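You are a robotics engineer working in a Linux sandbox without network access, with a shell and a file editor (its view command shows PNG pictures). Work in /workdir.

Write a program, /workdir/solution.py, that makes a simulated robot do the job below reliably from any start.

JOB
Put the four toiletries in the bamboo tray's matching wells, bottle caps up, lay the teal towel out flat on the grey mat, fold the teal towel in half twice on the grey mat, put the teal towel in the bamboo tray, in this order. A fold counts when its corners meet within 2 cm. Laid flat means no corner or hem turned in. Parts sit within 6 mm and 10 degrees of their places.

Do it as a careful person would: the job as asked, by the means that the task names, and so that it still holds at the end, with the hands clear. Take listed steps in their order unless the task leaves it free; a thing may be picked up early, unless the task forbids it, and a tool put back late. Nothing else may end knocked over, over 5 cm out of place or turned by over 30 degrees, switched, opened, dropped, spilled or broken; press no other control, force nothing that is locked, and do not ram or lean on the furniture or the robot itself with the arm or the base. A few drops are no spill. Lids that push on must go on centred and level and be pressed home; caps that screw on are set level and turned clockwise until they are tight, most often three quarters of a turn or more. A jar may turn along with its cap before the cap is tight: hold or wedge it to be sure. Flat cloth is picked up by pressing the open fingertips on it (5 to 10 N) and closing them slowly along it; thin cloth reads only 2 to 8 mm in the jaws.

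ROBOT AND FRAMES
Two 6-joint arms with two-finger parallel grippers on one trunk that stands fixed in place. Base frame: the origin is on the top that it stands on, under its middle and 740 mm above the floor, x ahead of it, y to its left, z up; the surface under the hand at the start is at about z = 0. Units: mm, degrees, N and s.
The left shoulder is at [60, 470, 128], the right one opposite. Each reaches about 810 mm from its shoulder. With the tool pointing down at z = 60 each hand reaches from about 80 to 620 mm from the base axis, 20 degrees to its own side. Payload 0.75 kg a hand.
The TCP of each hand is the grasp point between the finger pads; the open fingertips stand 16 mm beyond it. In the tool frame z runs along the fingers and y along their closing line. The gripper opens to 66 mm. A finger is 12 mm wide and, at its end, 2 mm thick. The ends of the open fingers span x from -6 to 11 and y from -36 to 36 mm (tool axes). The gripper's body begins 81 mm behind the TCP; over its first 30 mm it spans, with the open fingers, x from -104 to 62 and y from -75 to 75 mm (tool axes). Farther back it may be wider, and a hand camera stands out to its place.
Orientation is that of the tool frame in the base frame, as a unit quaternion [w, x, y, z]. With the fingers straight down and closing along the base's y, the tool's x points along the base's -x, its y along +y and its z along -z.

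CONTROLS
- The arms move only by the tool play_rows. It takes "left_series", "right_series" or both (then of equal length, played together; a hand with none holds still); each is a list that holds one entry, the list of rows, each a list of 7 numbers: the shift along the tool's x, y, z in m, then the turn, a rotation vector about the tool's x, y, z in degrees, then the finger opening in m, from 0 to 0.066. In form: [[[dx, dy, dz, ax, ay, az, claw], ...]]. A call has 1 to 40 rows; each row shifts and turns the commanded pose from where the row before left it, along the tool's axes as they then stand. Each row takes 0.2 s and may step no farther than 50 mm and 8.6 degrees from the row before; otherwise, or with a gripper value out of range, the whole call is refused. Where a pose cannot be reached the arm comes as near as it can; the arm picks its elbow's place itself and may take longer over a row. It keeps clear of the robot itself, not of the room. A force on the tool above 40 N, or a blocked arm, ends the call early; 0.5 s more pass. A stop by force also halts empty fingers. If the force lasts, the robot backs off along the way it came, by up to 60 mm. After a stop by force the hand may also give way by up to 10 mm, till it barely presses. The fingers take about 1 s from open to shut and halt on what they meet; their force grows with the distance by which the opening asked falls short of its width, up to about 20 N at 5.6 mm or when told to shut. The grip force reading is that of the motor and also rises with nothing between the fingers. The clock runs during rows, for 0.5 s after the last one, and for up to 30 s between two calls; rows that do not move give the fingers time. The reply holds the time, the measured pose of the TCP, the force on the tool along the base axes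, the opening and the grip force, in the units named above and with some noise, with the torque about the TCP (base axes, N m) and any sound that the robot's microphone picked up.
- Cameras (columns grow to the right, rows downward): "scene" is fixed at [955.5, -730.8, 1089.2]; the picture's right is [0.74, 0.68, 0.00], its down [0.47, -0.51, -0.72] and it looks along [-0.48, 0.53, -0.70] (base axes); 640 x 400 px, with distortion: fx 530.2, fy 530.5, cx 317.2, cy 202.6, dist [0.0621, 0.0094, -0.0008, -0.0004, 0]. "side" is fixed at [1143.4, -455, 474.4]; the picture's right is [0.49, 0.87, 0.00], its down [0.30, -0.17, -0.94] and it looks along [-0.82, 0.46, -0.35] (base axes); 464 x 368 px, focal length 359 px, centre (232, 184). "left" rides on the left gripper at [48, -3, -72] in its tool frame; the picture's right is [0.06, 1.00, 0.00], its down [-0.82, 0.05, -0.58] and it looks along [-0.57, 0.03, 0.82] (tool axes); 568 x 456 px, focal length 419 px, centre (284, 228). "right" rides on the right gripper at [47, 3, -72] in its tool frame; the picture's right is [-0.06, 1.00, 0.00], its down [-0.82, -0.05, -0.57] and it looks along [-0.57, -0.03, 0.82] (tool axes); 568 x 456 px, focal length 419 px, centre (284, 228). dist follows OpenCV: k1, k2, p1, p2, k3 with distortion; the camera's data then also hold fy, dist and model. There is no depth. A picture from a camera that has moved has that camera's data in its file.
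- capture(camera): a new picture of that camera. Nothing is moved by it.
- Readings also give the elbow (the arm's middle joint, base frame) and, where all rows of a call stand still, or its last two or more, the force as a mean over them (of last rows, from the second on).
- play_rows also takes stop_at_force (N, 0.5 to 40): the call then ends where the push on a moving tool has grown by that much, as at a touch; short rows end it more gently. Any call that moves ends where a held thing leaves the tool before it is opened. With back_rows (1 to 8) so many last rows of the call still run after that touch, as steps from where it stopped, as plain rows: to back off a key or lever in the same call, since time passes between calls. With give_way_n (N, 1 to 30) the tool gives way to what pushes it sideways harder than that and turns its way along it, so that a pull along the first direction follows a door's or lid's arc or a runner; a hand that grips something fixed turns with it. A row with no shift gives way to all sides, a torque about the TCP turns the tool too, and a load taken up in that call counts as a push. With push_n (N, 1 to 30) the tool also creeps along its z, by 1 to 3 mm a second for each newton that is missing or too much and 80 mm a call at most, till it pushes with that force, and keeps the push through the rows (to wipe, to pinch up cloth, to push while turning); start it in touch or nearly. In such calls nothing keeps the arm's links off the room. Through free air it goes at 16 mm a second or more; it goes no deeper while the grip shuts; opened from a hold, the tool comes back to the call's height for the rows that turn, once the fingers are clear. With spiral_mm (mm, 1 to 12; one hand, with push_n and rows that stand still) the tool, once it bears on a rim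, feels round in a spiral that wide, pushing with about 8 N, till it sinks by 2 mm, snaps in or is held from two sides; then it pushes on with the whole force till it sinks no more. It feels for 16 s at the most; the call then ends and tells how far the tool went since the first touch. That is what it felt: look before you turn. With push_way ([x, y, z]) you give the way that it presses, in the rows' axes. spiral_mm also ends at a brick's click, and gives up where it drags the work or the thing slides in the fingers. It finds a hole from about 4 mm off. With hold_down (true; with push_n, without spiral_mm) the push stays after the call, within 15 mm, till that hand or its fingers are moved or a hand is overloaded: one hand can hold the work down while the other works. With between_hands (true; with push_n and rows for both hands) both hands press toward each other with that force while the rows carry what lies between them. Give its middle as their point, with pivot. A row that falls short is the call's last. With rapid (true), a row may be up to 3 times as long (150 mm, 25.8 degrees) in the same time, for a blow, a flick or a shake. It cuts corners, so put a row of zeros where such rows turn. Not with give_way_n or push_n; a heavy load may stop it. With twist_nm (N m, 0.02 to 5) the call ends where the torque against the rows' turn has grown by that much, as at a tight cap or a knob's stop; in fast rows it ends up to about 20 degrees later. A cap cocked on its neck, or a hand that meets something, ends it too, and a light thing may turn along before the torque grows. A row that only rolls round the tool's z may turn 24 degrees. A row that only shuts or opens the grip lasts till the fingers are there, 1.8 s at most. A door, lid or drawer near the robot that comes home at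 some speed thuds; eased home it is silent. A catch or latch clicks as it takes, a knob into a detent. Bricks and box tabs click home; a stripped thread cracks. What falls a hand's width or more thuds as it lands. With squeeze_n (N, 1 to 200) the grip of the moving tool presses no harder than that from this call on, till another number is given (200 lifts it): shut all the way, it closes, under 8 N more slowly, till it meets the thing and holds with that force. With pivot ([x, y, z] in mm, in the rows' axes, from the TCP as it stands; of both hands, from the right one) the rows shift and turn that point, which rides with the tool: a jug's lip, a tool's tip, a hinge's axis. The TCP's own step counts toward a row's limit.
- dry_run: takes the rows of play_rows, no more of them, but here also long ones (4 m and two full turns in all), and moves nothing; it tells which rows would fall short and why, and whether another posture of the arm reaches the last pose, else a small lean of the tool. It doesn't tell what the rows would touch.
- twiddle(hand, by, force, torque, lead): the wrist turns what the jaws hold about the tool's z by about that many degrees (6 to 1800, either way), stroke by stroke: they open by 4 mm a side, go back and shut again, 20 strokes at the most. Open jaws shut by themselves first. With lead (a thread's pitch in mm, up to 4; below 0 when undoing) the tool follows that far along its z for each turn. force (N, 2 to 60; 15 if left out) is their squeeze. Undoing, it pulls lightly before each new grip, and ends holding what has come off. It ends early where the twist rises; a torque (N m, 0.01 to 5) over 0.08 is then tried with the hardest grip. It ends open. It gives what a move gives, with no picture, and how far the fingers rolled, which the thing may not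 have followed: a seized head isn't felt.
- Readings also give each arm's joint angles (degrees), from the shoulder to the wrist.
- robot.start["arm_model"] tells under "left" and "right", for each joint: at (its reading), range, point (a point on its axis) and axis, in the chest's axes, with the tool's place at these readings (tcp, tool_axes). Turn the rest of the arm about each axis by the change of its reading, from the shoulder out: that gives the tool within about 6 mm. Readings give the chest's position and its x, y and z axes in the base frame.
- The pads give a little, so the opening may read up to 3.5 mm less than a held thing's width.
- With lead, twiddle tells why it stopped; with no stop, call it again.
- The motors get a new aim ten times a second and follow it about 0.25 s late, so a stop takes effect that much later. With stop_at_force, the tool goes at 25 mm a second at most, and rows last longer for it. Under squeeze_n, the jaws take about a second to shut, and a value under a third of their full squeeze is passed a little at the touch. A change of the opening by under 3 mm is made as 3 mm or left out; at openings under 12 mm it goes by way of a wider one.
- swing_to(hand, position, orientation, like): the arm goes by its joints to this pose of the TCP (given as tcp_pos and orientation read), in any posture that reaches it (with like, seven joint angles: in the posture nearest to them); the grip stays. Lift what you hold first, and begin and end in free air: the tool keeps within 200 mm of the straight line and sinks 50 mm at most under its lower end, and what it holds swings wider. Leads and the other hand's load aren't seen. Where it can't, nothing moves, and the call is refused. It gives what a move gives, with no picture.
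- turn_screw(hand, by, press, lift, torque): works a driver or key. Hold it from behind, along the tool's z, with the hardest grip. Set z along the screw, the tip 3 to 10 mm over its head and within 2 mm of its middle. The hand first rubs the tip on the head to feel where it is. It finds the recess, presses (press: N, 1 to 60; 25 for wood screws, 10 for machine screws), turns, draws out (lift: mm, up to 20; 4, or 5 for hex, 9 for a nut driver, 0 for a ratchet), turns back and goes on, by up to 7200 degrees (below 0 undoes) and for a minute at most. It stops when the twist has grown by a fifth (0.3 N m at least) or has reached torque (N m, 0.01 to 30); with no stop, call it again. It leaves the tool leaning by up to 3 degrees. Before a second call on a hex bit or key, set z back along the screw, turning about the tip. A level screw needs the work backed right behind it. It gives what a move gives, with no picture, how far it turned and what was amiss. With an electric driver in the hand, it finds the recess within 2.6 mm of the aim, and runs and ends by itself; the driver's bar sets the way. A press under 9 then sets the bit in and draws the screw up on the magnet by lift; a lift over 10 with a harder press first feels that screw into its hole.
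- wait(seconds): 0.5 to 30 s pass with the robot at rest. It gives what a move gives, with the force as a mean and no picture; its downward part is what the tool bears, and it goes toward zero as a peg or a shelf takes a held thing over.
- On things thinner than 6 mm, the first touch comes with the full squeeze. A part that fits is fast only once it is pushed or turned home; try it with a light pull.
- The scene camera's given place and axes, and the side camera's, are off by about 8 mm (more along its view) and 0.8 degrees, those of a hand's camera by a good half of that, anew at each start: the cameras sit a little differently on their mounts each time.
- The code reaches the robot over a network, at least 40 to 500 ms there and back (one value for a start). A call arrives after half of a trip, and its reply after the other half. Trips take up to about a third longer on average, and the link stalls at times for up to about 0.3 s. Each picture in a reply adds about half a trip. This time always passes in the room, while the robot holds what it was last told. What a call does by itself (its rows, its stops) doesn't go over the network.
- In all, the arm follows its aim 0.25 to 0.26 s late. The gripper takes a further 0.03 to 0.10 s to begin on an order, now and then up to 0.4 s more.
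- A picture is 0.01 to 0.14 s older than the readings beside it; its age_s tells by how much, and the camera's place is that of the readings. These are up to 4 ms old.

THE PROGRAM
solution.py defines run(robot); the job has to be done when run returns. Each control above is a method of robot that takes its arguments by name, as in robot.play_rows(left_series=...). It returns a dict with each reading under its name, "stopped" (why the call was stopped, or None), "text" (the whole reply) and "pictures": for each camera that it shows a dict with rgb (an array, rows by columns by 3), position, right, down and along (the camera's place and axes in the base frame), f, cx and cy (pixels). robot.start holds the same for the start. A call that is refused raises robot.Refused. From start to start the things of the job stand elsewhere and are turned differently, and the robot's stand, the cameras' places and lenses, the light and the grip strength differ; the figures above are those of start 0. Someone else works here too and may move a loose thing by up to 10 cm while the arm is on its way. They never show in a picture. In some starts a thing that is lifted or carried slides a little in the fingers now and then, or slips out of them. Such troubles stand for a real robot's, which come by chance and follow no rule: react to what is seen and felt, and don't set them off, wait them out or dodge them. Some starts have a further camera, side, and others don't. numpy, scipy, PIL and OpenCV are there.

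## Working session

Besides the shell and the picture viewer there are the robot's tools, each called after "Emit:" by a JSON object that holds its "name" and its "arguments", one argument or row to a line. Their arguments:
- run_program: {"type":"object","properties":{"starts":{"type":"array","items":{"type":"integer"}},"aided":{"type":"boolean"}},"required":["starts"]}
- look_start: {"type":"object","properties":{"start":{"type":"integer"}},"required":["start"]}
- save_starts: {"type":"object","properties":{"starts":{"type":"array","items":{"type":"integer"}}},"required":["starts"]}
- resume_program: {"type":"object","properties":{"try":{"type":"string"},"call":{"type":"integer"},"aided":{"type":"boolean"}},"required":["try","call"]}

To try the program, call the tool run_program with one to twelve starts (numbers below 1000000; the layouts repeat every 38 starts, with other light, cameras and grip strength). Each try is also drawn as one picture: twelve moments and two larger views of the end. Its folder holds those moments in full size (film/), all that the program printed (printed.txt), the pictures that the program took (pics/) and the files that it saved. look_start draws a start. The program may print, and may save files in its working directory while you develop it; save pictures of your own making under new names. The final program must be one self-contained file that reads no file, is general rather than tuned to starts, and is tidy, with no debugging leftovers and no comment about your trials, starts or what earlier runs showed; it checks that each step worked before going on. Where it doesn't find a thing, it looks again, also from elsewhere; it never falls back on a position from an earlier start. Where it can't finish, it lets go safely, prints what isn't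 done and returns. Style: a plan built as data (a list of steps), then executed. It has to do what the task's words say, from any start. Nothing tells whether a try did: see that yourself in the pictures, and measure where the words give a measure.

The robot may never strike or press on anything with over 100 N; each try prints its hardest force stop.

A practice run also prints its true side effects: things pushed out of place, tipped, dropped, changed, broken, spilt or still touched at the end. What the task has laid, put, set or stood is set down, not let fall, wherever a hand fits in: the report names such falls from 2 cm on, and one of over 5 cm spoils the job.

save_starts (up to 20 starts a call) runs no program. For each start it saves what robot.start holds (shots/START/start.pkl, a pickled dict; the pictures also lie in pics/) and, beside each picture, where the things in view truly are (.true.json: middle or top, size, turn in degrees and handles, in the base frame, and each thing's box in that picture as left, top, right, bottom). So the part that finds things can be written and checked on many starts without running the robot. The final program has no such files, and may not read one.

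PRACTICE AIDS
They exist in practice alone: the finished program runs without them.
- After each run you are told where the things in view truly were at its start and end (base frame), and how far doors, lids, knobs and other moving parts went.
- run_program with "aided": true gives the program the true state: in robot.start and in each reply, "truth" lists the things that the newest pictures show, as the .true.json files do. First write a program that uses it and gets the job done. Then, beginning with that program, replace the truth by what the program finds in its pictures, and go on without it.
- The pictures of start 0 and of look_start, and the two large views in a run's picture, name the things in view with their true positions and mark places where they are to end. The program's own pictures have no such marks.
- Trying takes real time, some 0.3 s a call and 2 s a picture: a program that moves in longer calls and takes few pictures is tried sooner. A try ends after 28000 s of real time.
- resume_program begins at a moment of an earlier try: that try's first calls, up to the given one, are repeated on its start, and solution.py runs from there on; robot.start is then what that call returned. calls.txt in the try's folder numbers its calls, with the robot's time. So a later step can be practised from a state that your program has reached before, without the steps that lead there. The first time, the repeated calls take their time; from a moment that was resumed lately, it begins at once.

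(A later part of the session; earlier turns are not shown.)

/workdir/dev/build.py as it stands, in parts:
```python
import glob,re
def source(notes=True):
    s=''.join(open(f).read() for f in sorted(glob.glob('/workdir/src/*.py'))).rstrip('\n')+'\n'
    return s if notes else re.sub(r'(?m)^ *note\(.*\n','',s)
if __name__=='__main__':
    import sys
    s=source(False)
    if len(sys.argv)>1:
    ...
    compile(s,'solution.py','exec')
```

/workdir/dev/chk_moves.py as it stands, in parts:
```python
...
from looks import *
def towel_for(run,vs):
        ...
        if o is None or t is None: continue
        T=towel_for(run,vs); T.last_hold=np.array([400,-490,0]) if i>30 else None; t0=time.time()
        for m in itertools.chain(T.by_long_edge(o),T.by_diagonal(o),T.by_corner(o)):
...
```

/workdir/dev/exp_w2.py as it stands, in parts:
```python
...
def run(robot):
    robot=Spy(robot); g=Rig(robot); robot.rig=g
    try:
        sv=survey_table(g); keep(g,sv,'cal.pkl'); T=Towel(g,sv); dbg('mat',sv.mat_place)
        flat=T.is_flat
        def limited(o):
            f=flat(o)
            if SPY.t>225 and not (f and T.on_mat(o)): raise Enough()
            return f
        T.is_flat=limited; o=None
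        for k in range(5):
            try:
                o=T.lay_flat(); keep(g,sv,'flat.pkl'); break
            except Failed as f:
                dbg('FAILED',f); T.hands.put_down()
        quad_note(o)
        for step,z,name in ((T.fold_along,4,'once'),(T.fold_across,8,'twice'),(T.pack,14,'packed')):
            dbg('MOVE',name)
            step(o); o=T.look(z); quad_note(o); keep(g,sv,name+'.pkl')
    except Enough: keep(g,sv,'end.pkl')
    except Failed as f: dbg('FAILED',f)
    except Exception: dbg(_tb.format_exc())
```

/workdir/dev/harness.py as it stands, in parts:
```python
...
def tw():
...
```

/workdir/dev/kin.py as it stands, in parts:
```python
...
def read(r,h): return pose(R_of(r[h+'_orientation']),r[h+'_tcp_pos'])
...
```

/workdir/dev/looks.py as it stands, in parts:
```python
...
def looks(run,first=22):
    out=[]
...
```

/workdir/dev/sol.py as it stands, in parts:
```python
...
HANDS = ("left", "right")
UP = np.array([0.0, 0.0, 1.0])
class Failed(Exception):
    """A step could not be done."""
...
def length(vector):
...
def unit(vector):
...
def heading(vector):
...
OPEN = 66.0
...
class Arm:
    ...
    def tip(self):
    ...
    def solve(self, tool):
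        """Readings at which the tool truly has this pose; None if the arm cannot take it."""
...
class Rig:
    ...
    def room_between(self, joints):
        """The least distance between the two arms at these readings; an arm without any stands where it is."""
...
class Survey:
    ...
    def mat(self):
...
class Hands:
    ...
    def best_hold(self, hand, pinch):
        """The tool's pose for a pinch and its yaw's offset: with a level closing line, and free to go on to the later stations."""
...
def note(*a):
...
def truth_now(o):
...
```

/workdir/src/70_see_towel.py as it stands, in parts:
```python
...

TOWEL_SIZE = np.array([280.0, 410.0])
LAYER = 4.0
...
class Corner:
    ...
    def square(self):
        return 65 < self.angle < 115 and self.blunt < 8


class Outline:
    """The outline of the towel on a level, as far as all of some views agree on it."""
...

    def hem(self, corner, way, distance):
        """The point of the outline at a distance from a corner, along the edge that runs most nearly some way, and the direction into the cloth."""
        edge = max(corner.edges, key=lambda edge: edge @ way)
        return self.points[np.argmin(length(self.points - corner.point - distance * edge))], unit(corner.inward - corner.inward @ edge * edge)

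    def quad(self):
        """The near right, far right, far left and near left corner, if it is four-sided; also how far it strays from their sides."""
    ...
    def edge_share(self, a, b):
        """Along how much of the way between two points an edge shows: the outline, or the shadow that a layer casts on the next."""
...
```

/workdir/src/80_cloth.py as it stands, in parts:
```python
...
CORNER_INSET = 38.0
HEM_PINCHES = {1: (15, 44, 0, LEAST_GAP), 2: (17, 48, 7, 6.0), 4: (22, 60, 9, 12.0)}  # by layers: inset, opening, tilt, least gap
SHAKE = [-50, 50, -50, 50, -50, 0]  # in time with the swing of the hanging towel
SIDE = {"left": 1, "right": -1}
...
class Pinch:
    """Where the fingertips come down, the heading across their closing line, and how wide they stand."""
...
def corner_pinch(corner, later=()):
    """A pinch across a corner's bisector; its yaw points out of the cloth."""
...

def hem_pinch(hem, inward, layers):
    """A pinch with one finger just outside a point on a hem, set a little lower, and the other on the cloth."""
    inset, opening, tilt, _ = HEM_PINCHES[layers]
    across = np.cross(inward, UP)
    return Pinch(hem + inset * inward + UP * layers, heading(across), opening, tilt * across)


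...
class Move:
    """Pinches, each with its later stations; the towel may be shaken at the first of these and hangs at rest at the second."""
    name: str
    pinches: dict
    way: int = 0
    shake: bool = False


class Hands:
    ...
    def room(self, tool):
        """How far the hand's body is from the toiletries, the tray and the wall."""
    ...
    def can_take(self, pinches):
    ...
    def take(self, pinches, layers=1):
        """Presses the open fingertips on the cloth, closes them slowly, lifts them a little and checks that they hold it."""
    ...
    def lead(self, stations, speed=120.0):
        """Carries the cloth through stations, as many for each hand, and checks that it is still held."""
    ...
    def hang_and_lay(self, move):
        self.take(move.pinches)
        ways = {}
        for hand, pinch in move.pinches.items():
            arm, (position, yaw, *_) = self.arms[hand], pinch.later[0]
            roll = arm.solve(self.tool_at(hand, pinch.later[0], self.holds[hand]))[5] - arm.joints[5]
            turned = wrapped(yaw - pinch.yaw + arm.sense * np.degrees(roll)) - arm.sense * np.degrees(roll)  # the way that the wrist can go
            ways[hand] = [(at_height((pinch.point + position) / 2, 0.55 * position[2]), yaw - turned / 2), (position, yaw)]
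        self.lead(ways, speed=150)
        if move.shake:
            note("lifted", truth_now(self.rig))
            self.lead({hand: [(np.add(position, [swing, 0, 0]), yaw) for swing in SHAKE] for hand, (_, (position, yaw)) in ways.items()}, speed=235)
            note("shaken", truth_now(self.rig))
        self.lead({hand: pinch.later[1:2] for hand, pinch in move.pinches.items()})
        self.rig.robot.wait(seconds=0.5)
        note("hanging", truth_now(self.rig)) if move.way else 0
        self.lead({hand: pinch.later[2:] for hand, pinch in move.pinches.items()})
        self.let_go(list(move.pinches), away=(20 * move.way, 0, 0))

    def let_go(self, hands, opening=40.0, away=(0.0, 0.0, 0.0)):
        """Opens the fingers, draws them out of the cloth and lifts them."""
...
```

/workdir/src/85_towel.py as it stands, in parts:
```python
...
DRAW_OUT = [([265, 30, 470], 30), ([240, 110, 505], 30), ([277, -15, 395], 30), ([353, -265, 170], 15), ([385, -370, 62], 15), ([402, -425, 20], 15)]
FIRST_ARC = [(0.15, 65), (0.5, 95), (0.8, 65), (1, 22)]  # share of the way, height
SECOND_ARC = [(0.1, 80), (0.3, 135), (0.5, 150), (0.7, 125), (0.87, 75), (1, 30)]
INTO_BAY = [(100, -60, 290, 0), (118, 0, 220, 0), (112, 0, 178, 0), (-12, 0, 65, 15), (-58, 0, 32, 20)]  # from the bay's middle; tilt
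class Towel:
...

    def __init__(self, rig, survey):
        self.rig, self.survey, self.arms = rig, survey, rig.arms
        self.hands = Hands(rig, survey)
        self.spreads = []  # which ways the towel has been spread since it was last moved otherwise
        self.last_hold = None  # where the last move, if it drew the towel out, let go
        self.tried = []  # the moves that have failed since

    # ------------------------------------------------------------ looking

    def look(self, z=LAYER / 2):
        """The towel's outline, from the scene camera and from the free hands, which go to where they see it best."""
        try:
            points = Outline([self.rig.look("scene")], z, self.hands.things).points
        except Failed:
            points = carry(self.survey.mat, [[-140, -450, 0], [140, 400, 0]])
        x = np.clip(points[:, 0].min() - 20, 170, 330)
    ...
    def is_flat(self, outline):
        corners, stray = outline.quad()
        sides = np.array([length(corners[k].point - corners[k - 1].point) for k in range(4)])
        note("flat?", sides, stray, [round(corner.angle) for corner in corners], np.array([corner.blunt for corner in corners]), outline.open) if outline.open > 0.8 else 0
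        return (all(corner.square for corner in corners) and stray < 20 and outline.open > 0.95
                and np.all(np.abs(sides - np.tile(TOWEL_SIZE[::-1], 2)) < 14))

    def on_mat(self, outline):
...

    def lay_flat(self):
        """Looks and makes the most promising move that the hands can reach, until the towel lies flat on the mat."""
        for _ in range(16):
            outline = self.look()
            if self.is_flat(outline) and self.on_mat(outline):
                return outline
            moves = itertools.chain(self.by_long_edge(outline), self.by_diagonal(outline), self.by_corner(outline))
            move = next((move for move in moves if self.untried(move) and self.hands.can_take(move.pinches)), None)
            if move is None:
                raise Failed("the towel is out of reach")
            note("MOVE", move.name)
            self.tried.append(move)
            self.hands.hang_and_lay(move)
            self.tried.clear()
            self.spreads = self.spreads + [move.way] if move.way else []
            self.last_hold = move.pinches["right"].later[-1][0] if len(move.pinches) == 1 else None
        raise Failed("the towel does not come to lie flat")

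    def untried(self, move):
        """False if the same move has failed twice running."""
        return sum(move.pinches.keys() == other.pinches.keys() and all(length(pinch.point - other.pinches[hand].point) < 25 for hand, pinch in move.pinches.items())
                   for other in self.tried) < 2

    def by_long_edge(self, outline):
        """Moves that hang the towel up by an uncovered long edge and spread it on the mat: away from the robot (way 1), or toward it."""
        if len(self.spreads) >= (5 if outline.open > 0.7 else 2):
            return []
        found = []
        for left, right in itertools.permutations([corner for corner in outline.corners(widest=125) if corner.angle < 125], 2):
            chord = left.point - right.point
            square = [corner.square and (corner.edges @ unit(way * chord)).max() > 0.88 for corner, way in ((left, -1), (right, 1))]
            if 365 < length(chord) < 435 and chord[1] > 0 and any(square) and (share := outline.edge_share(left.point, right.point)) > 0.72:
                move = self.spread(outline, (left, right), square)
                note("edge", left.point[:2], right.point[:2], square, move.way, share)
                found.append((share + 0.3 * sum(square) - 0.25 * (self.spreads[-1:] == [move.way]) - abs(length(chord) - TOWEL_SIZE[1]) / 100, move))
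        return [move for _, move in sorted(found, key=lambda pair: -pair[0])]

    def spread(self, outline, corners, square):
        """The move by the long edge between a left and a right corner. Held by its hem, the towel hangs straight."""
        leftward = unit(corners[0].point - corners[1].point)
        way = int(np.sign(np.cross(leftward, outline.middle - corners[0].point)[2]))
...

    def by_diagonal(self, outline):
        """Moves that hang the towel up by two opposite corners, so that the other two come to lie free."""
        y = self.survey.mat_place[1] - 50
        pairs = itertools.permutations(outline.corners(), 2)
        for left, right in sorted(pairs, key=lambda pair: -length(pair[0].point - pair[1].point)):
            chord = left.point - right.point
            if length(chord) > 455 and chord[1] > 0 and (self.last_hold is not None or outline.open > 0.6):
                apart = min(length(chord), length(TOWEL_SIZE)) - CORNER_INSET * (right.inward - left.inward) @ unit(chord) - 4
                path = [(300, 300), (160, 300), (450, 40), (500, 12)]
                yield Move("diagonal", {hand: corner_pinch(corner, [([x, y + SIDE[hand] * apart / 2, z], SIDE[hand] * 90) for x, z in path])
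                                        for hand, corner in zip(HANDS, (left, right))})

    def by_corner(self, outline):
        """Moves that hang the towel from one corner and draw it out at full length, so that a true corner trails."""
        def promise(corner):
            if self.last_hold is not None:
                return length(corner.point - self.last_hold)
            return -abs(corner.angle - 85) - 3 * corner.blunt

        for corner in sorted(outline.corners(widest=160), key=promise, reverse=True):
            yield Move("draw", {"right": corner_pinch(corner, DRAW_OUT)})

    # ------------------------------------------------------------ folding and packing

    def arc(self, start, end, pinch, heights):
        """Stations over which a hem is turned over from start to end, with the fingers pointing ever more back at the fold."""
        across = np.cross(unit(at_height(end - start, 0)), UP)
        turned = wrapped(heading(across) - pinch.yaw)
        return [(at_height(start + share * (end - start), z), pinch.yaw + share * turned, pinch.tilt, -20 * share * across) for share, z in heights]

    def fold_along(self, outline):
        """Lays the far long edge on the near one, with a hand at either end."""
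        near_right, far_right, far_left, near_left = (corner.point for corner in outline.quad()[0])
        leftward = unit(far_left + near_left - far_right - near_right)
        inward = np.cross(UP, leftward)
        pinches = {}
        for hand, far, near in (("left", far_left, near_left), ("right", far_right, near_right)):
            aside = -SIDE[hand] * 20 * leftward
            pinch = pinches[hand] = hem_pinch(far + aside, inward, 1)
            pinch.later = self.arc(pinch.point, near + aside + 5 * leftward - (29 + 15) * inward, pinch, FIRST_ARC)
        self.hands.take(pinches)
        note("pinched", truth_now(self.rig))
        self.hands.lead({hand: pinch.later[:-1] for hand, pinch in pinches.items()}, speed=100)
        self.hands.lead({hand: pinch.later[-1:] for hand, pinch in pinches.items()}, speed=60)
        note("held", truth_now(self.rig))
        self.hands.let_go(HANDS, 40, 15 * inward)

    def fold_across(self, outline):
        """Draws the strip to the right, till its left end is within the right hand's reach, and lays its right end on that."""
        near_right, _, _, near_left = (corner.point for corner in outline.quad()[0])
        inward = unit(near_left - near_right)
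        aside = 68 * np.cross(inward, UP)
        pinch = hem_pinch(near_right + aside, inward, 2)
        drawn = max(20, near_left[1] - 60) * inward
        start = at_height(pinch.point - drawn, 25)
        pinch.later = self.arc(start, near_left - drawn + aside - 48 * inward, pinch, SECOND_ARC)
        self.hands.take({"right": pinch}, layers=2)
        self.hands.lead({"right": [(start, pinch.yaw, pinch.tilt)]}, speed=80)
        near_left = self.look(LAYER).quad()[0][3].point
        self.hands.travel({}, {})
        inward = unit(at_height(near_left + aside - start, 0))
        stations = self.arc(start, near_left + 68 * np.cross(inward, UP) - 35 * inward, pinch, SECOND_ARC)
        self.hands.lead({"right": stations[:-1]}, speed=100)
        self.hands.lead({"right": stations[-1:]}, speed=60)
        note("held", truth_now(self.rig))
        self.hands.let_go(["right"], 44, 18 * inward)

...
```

View /workdir/view/a.png

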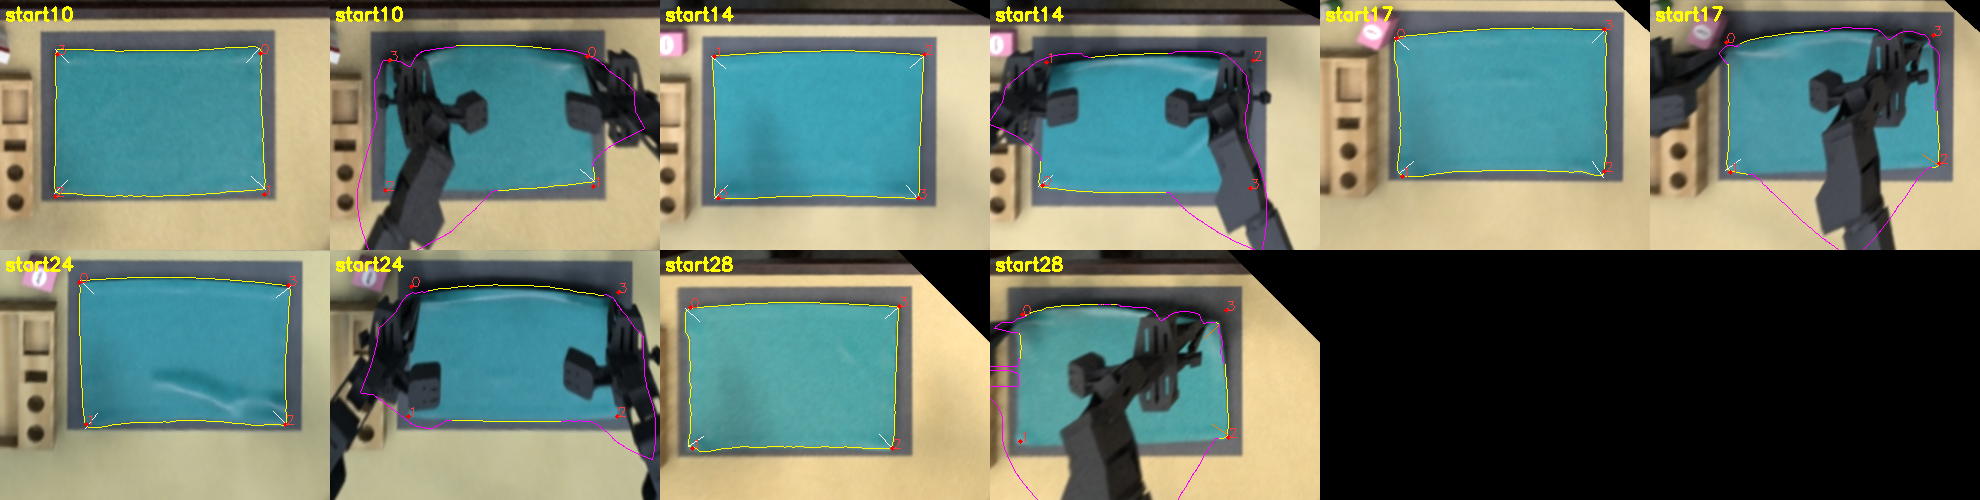

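```bash
cd /workdir && python3 - <<'E'
p='src/70_see_towel.py'; s=open(p).read()
s=s.replace("TOWEL_SIZE = np.array([280.0, 410.0])","TOWEL_SIZE = np.array([283.0, 418.0])")
s=s.replace('''    def hem(self, corner''','''    def corner_near(self, point, reach=45.0):
        """The square corner that lies nearest to a point; the point itself if none shows there."""
        near = [corner.point for corner in self.corners(reach) if corner.square and length((corner.point - point)[:2]) < 35]
        return min(near, key=lambda found: length(found - point), default=point)

    def hem(self, corner''')
open(p,'w').write(s)

p='src/80_cloth.py'; s=open(p).read()
s=s.replace("2: (17, 48, 7, 6.0), 4: (22, 60, 9, 12.0)}","2: (17, 48, 7, 4.0), 4: (22, 60, 9, 8.0)}")
s=s.replace('''def hem_pinch(''','''def tip_pinch(corner, later):
    """A pinch along a corner's bisector, from which the cloth hangs as a flat sheet."""
    return Pinch(corner.point + 34 * corner.inward, heading(-corner.inward) + 90, 44.0, play=(0, -15, 15, -30, 30), later=later)


def hem_pinch(''')
s=s.replace('''    shake: bool = False
''','''    shake: bool = False
    most_gap: float = OPEN
''')
s=s.replace('''        self.take(move.pinches)
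        ways = {}
''','''        self.take(move.pinches)
        if any(self.arms[hand].gap > move.most_gap for hand in move.pinches):
            raise Failed("the fingers hold more than one layer")
        ways = {}
''')
open(p,'w').write(s)

p='src/85_towel.py'; s=open(p).read()
a=s.index('    def lay_flat'); b=s.index('    def by_diagonal')
s=s[:a]+'''    def lay_flat(self):
        """Looks and makes the most promising move that the hands can reach, until the towel lies flat on the mat."""
        for _ in range(16):
            outline = self.look()
            if self.is_flat(outline) and self.on_mat(outline):
                return outline
            if outline.open > self.widest + 0.03:
                self.widest, self.spreads = outline.open, []
            moves = itertools.chain(self.by_long_edge(outline), self.by_diagonal(outline), self.by_corner(outline))
            move = next((move for move in moves if self.failures(move) < 2 and self.hands.can_take(move.pinches)), None)
            if move is None:
                raise Failed("the towel is out of reach")
            note("MOVE", move.name)
            self.failed.append(move)
            self.hands.hang_and_lay(move)
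            self.last, self.failed = move, []
            self.widest, self.spreads = (self.widest, self.spreads + [move.way]) if move.way else (0, [])
        raise Failed("the towel does not come to lie flat")

    def failures(self, move):
        """How often the same move has just failed."""
        return sum(move.pinches.keys() == other.pinches.keys() and all(length(pinch.point - other.pinches[hand].point) < 25 for hand, pinch in move.pinches.items())
                   for other in self.failed)

    def by_long_edge(self, outline):
        """Moves that hang the towel up by an uncovered long edge and spread it on the mat: away from the robot (way 1), or toward it."""
        found = []
        for left, right in itertools.permutations([corner for corner in outline.corners() if corner.angle < 128], 2):
            chord = left.point - right.point
            square = [corner.square and (corner.edges @ unit(way * chord)).max() > 0.88 for corner, way in ((left, -1), (right, 1))]
            if not ((315 if outline.open > 0.7 else 365) < length(chord) < 440 and chord[1] > 0 and any(square)):
                continue
            move, share = self.spread(outline, (left, right), square), outline.edge_share(left.point, right.point)
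            note("edge", left.point[:2], right.point[:2], square, move.way, share)
            if share > 0.72 and self.spreads.count(move.way) < (3 if outline.open > 0.88 else 1):
                found.append((share + 0.3 * sum(square) - 0.3 * (move.way == self.last.way) - abs(length(chord) - TOWEL_SIZE[1]) / 200, move))
        return [move for _, move in sorted(found, key=lambda pair: -pair[0])]

    def spread(self, outline, corners, square):
        """The move by the edge between a left and a right corner. Held by its hem, the towel hangs straight.

        A hold at the tip of a flap would keep that shut, so the hand takes the hem well away from it if the flap leaves room.
        """
        leftward, missing = unit(corners[0].point - corners[1].point), TOWEL_SIZE[1] - length(corners[0].point - corners[1].point)
        way = int(np.sign(np.cross(leftward, outline.middle - corners[0].point)[2]))
        slack = np.clip(missing, 0, 15) * (missing < 45)
        x, y = self.survey.mat_place[:2]
        end = x - 10 + way * (TOWEL_SIZE[0] / 2 - 20)
        start = min(end - way * 340, 560)
        path = [(350, 310, 0), (start, 300, 0), (start + 10 * way, 262, 0), (end - 60 * way, 35, 15), (end, 8, 20)]
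        pinches = {}
        for hand, corner, free, other in zip(HANDS, corners, square, square[::-1]):
            if free or outline.open > 0.68:
                pinch, yaw = hem_pinch(*outline.hem(corner, -SIDE[hand] * leftward, 22 if free else 130 if corner.angle < 90 else 50), 1), 90 * way
            else:
                pinch, yaw = corner_pinch(corner), SIDE[hand] * (90 - 45 * way)
            inset = SIDE[hand] * (corner.point - pinch.point) @ leftward + (missing - slack) * (0.5 if free == other else other)
            pinch.later = [([x, y + SIDE[hand] * (TOWEL_SIZE[1] / 2 - inset), z], yaw, [0, way * tilt, 0]) for x, z, tilt in path]
            pinches[hand] = pinch
        return Move(f"spread {way} {[round(length(pinches[h].point - c.point)) for h, c in zip(HANDS, corners)]}", pinches, way, shake=outline.open < 0.88)

'''+s[b:]
s=s.replace("(self.last_hold is not None or outline.open > 0.6)","(self.last.way or len(self.last.pinches) < 2)")
a=s.index('        def promise(corner)'); b=s.index('    # ------------------------------------------------------------ folding')
s=s[:a]+'''        def promise(corner):
            drawn = length(corner.point - DRAW_OUT[-1][0]) if len(self.last.pinches) == 1 else 0
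            return 0.15 * drawn - abs(corner.angle - 85) - 3 * corner.blunt

        moves = [Move("draw", {"right": tip_pinch(corner, DRAW_OUT)}, most_gap=7 if len(self.failed) < 2 else OPEN)
                 for corner in sorted(outline.corners(widest=160), key=promise, reverse=True)]
        yield from sorted(moves, key=self.failures) if len(self.failed) < 2 else moves

'''+s[b:]
a=s.index('        self.spreads = []  #'); b=s.index('    # ------------------------------------------------------------ looking')
s=s[:a]+'''        self.last = Move("", {})  # the last move that was made
        self.failed = []  # the moves that have failed since
        self.widest, self.spreads = 0.0, []  # how far spreading has opened the towel, and which ways it was spread since to no gain

'''+s[b:]
a=s.index('    def fold_along'); b=s.index('    def fold_across')
s=s[:a]+'''    def fold_along(self, outline):
        """Lays the far long edge on the near one, with a hand at either end. Pinching drags the towel a little, so they look again on the way."""
        near_right, far_right, far_left, near_left = (corner.point for corner in outline.quad()[0])
        leftward = unit(far_left + near_left - far_right - near_right)
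        inward = np.cross(UP, leftward)
        pinches = {"left": hem_pinch(far_left - 20 * leftward, inward, 1), "right": hem_pinch(far_right + 20 * leftward, inward, 1)}

        def aim(hand, corner):
            pinches[hand].later = self.arc(pinches[hand].point, corner + (5 - 20 * SIDE[hand]) * leftward - 28 * inward, pinches[hand], FIRST_ARC)

        corners = {hand: (near_left + near_right + SIDE[hand] * TOWEL_SIZE[1] * leftward) / 2 for hand in HANDS}
        for hand, near in zip(HANDS, (near_left, near_right)):
            corners[hand] += ((near - corners[hand]) @ inward - 17) * inward
            aim(hand, corners[hand])
        self.hands.take(pinches)
        self.hands.lead({hand: pinch.later[:-1] for hand, pinch in pinches.items()}, speed=100)
        for hand in HANDS:
            found = Outline([self.rig.look(hand)]).corner_near(corners[hand], 30)
            note("near", hand, corners[hand][:2], found[:2], tw() and np.array(tw()["own_corners"]).astype(int).tolist())
            aim(hand, found)
        self.hands.lead({hand: pinch.later[-1:] for hand, pinch in pinches.items()}, speed=60)
        note("held", truth_now(self.rig), *[self.arms[hand].tip[:3, 3] for hand in HANDS])
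        self.hands.let_go(HANDS, 40, 15 * inward)

'''+s[b:]
s=s.replace("FIRST_ARC = [(0.15, 65), (0.5, 95), (0.8, 65), (1, 22)]  # share of the way, height","FIRST_ARC = [(0.15, 65, 0), (0.5, 95, 0), (0.82, 70, 0), (1, 22, 20)]  # share of the way, height, tilt")
s=s.replace("SECOND_ARC = [(0.1, 80), (0.3, 135), (0.5, 150), (0.7, 125), (0.87, 75), (1, 30)]","SECOND_ARC = [(0.1, 80, 2), (0.3, 135, 6), (0.5, 150, 10), (0.7, 125, 14), (0.87, 75, 17), (1, 30, 20)]")
s=s.replace("-20 * share * across) for share, z in heights]","-tilt * across) for share, z, tilt in heights]")
s=s.replace('''        note("held", truth_now(self.rig))
        self.hands.let_go(["right"]''','''        note("held", truth_now(self.rig), self.arms["right"].tip[:3, 3], near_left)
        self.hands.let_go(["right"]''')
s=s.replace("outline.open > 0.95","outline.open > 0.93").replace("np.abs(sides - np.tile(TOWEL_SIZE[::-1], 2)) < 14","np.abs(sides - np.tile(TOWEL_SIZE[::-1], 2)) < 18")
open(p,'w').write(s)
p='src/80_cloth.py'; s=open(p).read()
s=s.replace('''            note("lifted", truth_now(self.rig))
''','').replace('''            note("shaken", truth_now(self.rig))
''','').replace('''note("hanging", truth_now(self.rig)) if move.way else 0''','''note("hanging", truth_now(self.rig))''')
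open(p,'w').write(s)
E
sed -i 's/SPY.t>225/SPY.t>320/; s/range(5)/range(9)/' dev/exp_w2.py; sed -i 's/T.last_hold=np.array(\[400,-490,0\]) if i>30 else None; //' dev/chk_moves.py; python3 dev/build.py dev/exp_w2.py; cat dev/fake.py; for s in 3 6 15 13 17 2; do python3 dev/chk_moves.py runs/028_start$s > /tmp/cm_$s.txt 2>&1 ; done; cat /tmp/cm_{3,6,15,13,17,2}.txt | grep -v "^edge" | cut -c1-170
```

```text
"""A kinematic stand-in: executes rows exactly, so that programs can be dry-tested offline."""
import sys; sys.path.insert(0,'/workdir/dev')
from chk_moves import *
class Kin:
    def __init__(s,g): s.g=g; s.gap={h:66. for h in HANDS}; s.cloth=4.
    def reply(s):
        r={'stopped':None}
        for h,a in s.g.arms.items():
            T=a.links(a.next)[2]; q=Rotation.from_matrix(T[:3,:3]).as_quat()
            r.update({h+'_orientation':np.roll(q,1),h+'_tcp_pos':T[:3,3],h+'_finger_gap':max(s.cloth,a.opening),h+'_wrist_force':[0,0,12],h+'_joint angles':np.insert(np.degrees(a.next),2,0)})
        return r
    def play_rows(s,**k): return s.reply()
    def wait(s,**k): return s.reply()
def kinematic(g):
    k=Kin(g); g.robot=k
    for a in g.arms.values():
        a.next=a.joints.copy()
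        def commands(path,push=0.0,a=a): a.next=np.array(path[-1]); return list(path)
        a.commands=commands
    return k
def shape(T,corners):
    o=Outline.__new__(Outline); c=np.array([at_height(p,0) for p in corners]); o.points=np.concatenate([np.linspace(a,b,int(length(b-a)/2),endpoint=False) for a,b in zip(c,np.roll(c,-1,0))])
    o.seen=np.ones(len(o.points),bool); o.open=cv2.contourArea(o.points[:,:2].astype(np.float32))/280/410; o.middle=c.mean(0); o.shades=[]; return o
def rect(x0,x1,y0,y1): return [(x0,y0),(x1,y0),(x1,y1),(x0,y1)]
def seated(T):
    return [Thing(k,T.survey.tray@pose(np.eye(3),at_height(w,k.floor))) for k in KINDS for w in k.wells]
if __name__=='__main__':
  for run in ('runs/026_start28','runs/026_start49','runs/026_start2'):
    i,vs,o,t=looks(run)[0]; T=towel_for(run,vs); k=kinematic(T.rig); x,y=T.survey.mat_place[:2]; T.hands.things=seated(T); print(run,x,y)
    def go(f,*a):
        t0=time.time()
        try: f(*a); print('  ok',round(time.time()-t0,1))
        except Failed as e: print('  FAILED',e); T.hands.holds.clear()
        T.hands.travel({},{})
    go(T.hands.hang_and_lay,next(T.by_corner(o)))
    T.last_hold=np.zeros(3); go(T.hands.hang_and_lay,T.by_long_edge(shape(T,[(410,-465),(430,-46),(165,-24),(160,-150)]),False)[0])
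    T.last_spread=-1; go(T.hands.hang_and_lay,T.by_long_edge(shape(T,rect(200,480,min(y,-20)-205,min(y,-20)+205)),False)[0])
    go(T.fold_along,shape(T,rect(x-140,x+140,y-205,y+205)))
    k.cloth=9; T.look=lambda z: shape(T,rect(x-125,x+15,-365,45))
    go(T.fold_across,shape(T,rect(x-125,x+15,y-205,y+205)))
    k.cloth=16; go(T.pack,shape(T,rect(x-125,x+15,-150,45)))
028_start3 41 spread 1 [27, 38] [array([430., -90.]), array([ 389., -416.])] True 0.2
028_start3 68 spread 1 [26, 131] [array([503., 144.]), array([ 501., -108.])] True 0.1
028_start3 91 spread 1 [26, 129] [array([501., 155.]), array([503., -96.])] False 0.1
028_start3 91 diagonal [array([257., 138.]), array([ 506., -193.])] True 0.4
028_start3 114 spread 1 [26, 26] [array([505., 154.]), array([ 513., -203.])] True 0.1
028_start6 50 draw [array([ 417., -205.])] True 0.3
028_start6 67 diagonal [array([220., -26.]), array([ 399., -396.])] True 0.3
028_start6 86 diagonal [array([494.,  75.]), array([ 511., -332.])] True 0.3
028_start6 103 spread -1 [24, 38] [array([ 197., -134.]), array([ 392., -418.])] True 0.3
028_start6 127 spread 1 [27, 127] [array([545.,  93.]), array([ 539., -152.])] True 0.1
028_start15 41 spread -1 [27, 38] [array([ 195., -146.]), array([ 396., -421.])] True 0.3
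028_start15 64 spread 1 [26, 38] [array([492.,  30.]), array([ 250., -195.])] True 0.2
028_start15 80 spread 1 [26, 38] [array([504.,  16.]), array([ 249., -197.])] False 0.0
028_start15 80 diagonal [array([338., 190.]), array([ 249., -197.])] True 0.3
028_start15 99 spread -1 [26, 38] [array([326., -11.]), array([ 491., -276.])] True 0.3
028_start15 123 spread -1 [27, 27] [array([247., 145.]), array([ 250., -199.])] True 0.1
028_start13 45 spread 1 [28, 38] [array([387., -87.]), array([ 393., -408.])] True 0.2
028_start13 71 spread 1 [27, 38] [array([495., 141.]), array([ 491., -203.])] True 0.2
028_start13 97 spread 1 [27, 38] [array([493., 142.]), array([ 492., -205.])] True 0.2
028_start13 114 spread -1 [26, 38] [array([ 230., -133.]), array([ 387., -404.])] True 0.2
028_start17 45 spread 1 [26, 38] [array([ 443., -108.]), array([ 402., -429.])] True 0.2
028_start17 69 spread -1 [26, 27] [array([295.,  74.]), array([ 315., -200.])] True 0.1
028_start17 92 spread -1 [26, 26] [array([299.,  84.]), array([ 309., -286.])] True 0.1
028_start17 112 spread -1 [28, 26] [array([297., 102.]), array([ 296., -257.])] True 0.1
028_start17 132 spread 1 [26, 27] [array([543., 112.]), array([ 555., -259.])] True 0.1
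028_start17 151 spread -1 [28, 27] [array([302., 105.]), array([ 315., -264.])] True 0.1
028_start17 163 draw [array([316.,  16.])] True 0.4
028_start17 173 draw [array([ 317., -132.])] True 0.3
028_start2 41 spread -1 [27, 38] [array([ 212., -120.]), array([ 414., -424.])] True 0.3
028_start2 59 draw [array([ 417., -395.])] True 0.3
028_start2 77 draw [array([ 269., -141.])] True 0.3
028_start2 98 draw [array([ 279., -117.])] True 0.3
028_start2 120 spread -1 [38, 26] [array([ 232., -155.]), array([ 413., -446.])] True 0.2
```

```bash
cd /workdir && python3 - <<'E'
p='src/70_see_towel.py'; s=open(p).read()
s=s.replace("return 65 < self.angle < 115 and","return 75 < self.angle < 107 and")
open(p,'w').write(s)
p='src/85_towel.py'; s=open(p).read()
s=s.replace('''                continue
            move, share = self.spread''','''                continue
            if all(square) and length(chord) < 375:
                square = [abs(a.angle - 90) < abs(b.angle - 90) for a, b in ((left, right), (right, left))]
            move, share = self.spread''')
s=s.replace('''right.point[:2], square, move.way''','''right.point[:2], [round(c.angle) for c in (left, right)], [int(f) for f in square], move.way''')
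open(p,'w').write(s)
E
python3 dev/build.py dev/exp_w2.py; for s in 3 6 15 13 17 2; do python3 dev/chk_moves.py runs/028_start$s > /tmp/cm_$s.txt 2>&1 ; done; cat /tmp/cm_{3,6,15,17}.txt | cut -c1-170; python3 - <<'E'
import sys; sys.path.insert(0,'/workdir/dev')
from chk_moves import *
run='runs/028_start3'; i,vs,o,t=looks(run)[3]; T=towel_for(run,vs)
for m in T.by_long_edge(o):
    H={h:T.hands.best_hold(h,p) for h,p in m.pinches.items()}
    print(m.name,[(h,t[:3,3].round(),t[:3,0].round(1),t[:3,2].round(2),f) for h,(t,f) in H.items()],T.rig.room_between({h:T.arms[h].solve(H[h][0]) for h in HANDS}))
E
```

```text
edge [447.9  -70.72] [ 397.8  -453.31] [88, 51] [1, 0] 1 0.9748130304656489
028_start3 41 spread 1 [27, 38] [array([430., -90.]), array([ 389., -416.])] True 0.2
edge [518.   165.37] [ 518.95 -237.6 ] [94, 52] [1, 0] 1 0.973723744815683
028_start3 68 spread 1 [26, 131] [array([503., 144.]), array([ 501., -108.])] True 0.1
edge [516.   175.86] [ 530.67 -221.54] [90, 62] [1, 0] 1 0.9741342096457346
028_start3 91 spread 1 [26, 129] [array([501., 155.]), array([503., -96.])] False 0.1
028_start3 91 diagonal [array([257., 138.]), array([ 506., -193.])] True 0.5
edge [521.26 174.33] [ 530.49 -223.06] [88, 65] [1, 0] 1 0.9756952924821097
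028_start3 114 spread 1 [26, 128] [array([505., 154.]), array([505., -97.])] False 0.1
028_start3 114 diagonal [array([259., 141.]), array([ 505., -194.])] True 0.4
028_start6 50 draw [array([ 417., -205.])] True 0.3
028_start6 67 diagonal [array([220., -26.]), array([ 399., -396.])] True 0.3
edge [495.92 112.87] [ 332.57 -252.91] [70, 88] [0, 1] -1 0.7148834153381951
028_start6 86 diagonal [array([494.,  75.]), array([ 511., -332.])] True 0.3
edge [439.14 -53.79] [ 401.04 -454.61] [84, 44] [1, 0] 1 0.9095519822654472
edge [ 177.11 -120.83] [ 401.04 -454.61] [104, 44] [1, 0] -1 0.9519088362302
028_start6 103 spread -1 [24, 38] [array([ 197., -134.]), array([ 392., -418.])] True 0.3
edge [559.05 115.69] [ 571.39 -275.41] [92, 41] [1, 0] 1 0.9742904916066368
028_start6 127 spread 1 [27, 127] [array([545.,  93.]), array([ 539., -152.])] True 0.1
edge [384.07 -65.4 ] [ 404.32 -457.94] [104, 42] [1, 0] 1 0.616542154130934
028_start15 41 diagonal [array([242., -58.]), array([ 396., -421.])] True 0.3
edge [518.3   34.28] [ 224.74 -223.  ] [95, 50] [1, 0] 1 0.9837706338892311
028_start15 64 spread 1 [26, 38] [array([492.,  30.]), array([ 250., -195.])] True 0.2
edge [530.35  17.01] [ 225.99 -227.02] [90, 50] [1, 0] 1 0.9849089183496893
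028_start15 80 spread 1 [26, 38] [array([504.,  16.]), array([ 249., -197.])] False 0.0
028_start15 80 diagonal [array([338., 190.]), array([ 249., -197.])] True 0.3
edge [303.5   3.6] [ 485.57 -313.37] [102, 35] [1, 0] -1 0.9913713611230086
028_start15 99 spread -1 [26, 38] [array([326., -11.]), array([ 491., -276.])] True 0.3
edge [231.96 168.28] [ 260.42 -236.98] [91, 96] [1, 0] -1 0.9498614151042157
edge [231.96 168.28] [ 232.13 -219.57] [91, 108] [1, 0] -1 1.0
edge [517.4  137.07] [ 450.97 -222.48] [93, 88] [0, 1] 1 0.9734912343963941
028_start15 123 spread -1 [27, 47] [array([247., 145.]), array([ 244., -193.])] True 0.1
edge [461.66 -89.26] [ 422.26 -461.26] [88, 29] [1, 0] 1 0.976659402203264
028_start17 45 spread 1 [26, 38] [array([ 443., -108.]), array([ 402., -429.])] True 0.2
edge [280.13  95.5 ] [ 302.76 -224.  ] [89, 104] [1, 0] -1 0.992659822474063
edge [568.   100.86] [ 571.48 -279.99] [92, 63] [1, 0] 1 0.9683374969244096
028_start17 69 spread 1 [27, 127] [array([553.,  79.]), array([ 555., -154.])] True 0.1
edge [284.   105.29] [ 295.13 -308.88] [85, 95] [1, 1] -1 0.9893175211797981
edge [570.57  98.69] [ 570.   -250.79] [94, 119] [1, 0] 1 0.9755012830033801
028_start17 92 spread -1 [26, 26] [array([299.,  84.]), array([ 309., -286.])] True 0.1
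edge [278.92 123.33] [ 281.49 -278.18] [87, 97] [1, 1] -1 1.0
edge [527.66 130.  ] [ 531.03 -273.29] [106, 115] [1, 0] 1 0.9734363376473811
028_start17 112 spread -1 [28, 26] [array([297., 102.]), array([ 296., -257.])] True 0.1
edge [277.54 122.96] [ 286.   -278.24] [86, 99] [1, 1] -1 1.0
edge [555.04 135.32] [ 570.   -282.14] [91, 91] [1, 1] 1 0.9736181423725448
028_start17 132 spread 1 [26, 27] [array([543., 112.]), array([ 555., -259.])] True 0.1
edge [286.47 127.95] [ 301.54 -288.  ] [90, 96] [1, 1] -1 0.9975863599322593
edge [286.47 127.95] [ 435.   -281.64] [90, 98] [1, 1] -1 0.5903535084108551
edge [426.9  131.63] [ 301.54 -288.  ] [91, 96] [1, 1] 1 0.5660486605129965
edge [426.9  131.63] [ 435.   -281.64] [91, 98] [1, 1] 1 0.9746203849684254
028_start17 151 spread -1 [28, 27] [array([302., 105.]), array([ 315., -264.])] True 0.1
028_start17 163 draw [array([316.,  16.])] True 0.3
028_start17 173 draw [array([ 317., -132.])] True 0.3
edge [516.   175.86] [ 530.67 -221.54] [90, 62] [1, 0] 1 0.9741342096457346
spread 1 [26, 129] [('left', array([501., 151.,  17.]), array([-0.,  1.,  0.]), array([ 0.,  0., -1.]), 180), ('right', array([503., -92.,  17.]), array([ 0.2, -1. ,  0. ]), array([ 0.,  0., -1.]), 0)] 10.595262377484431
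```

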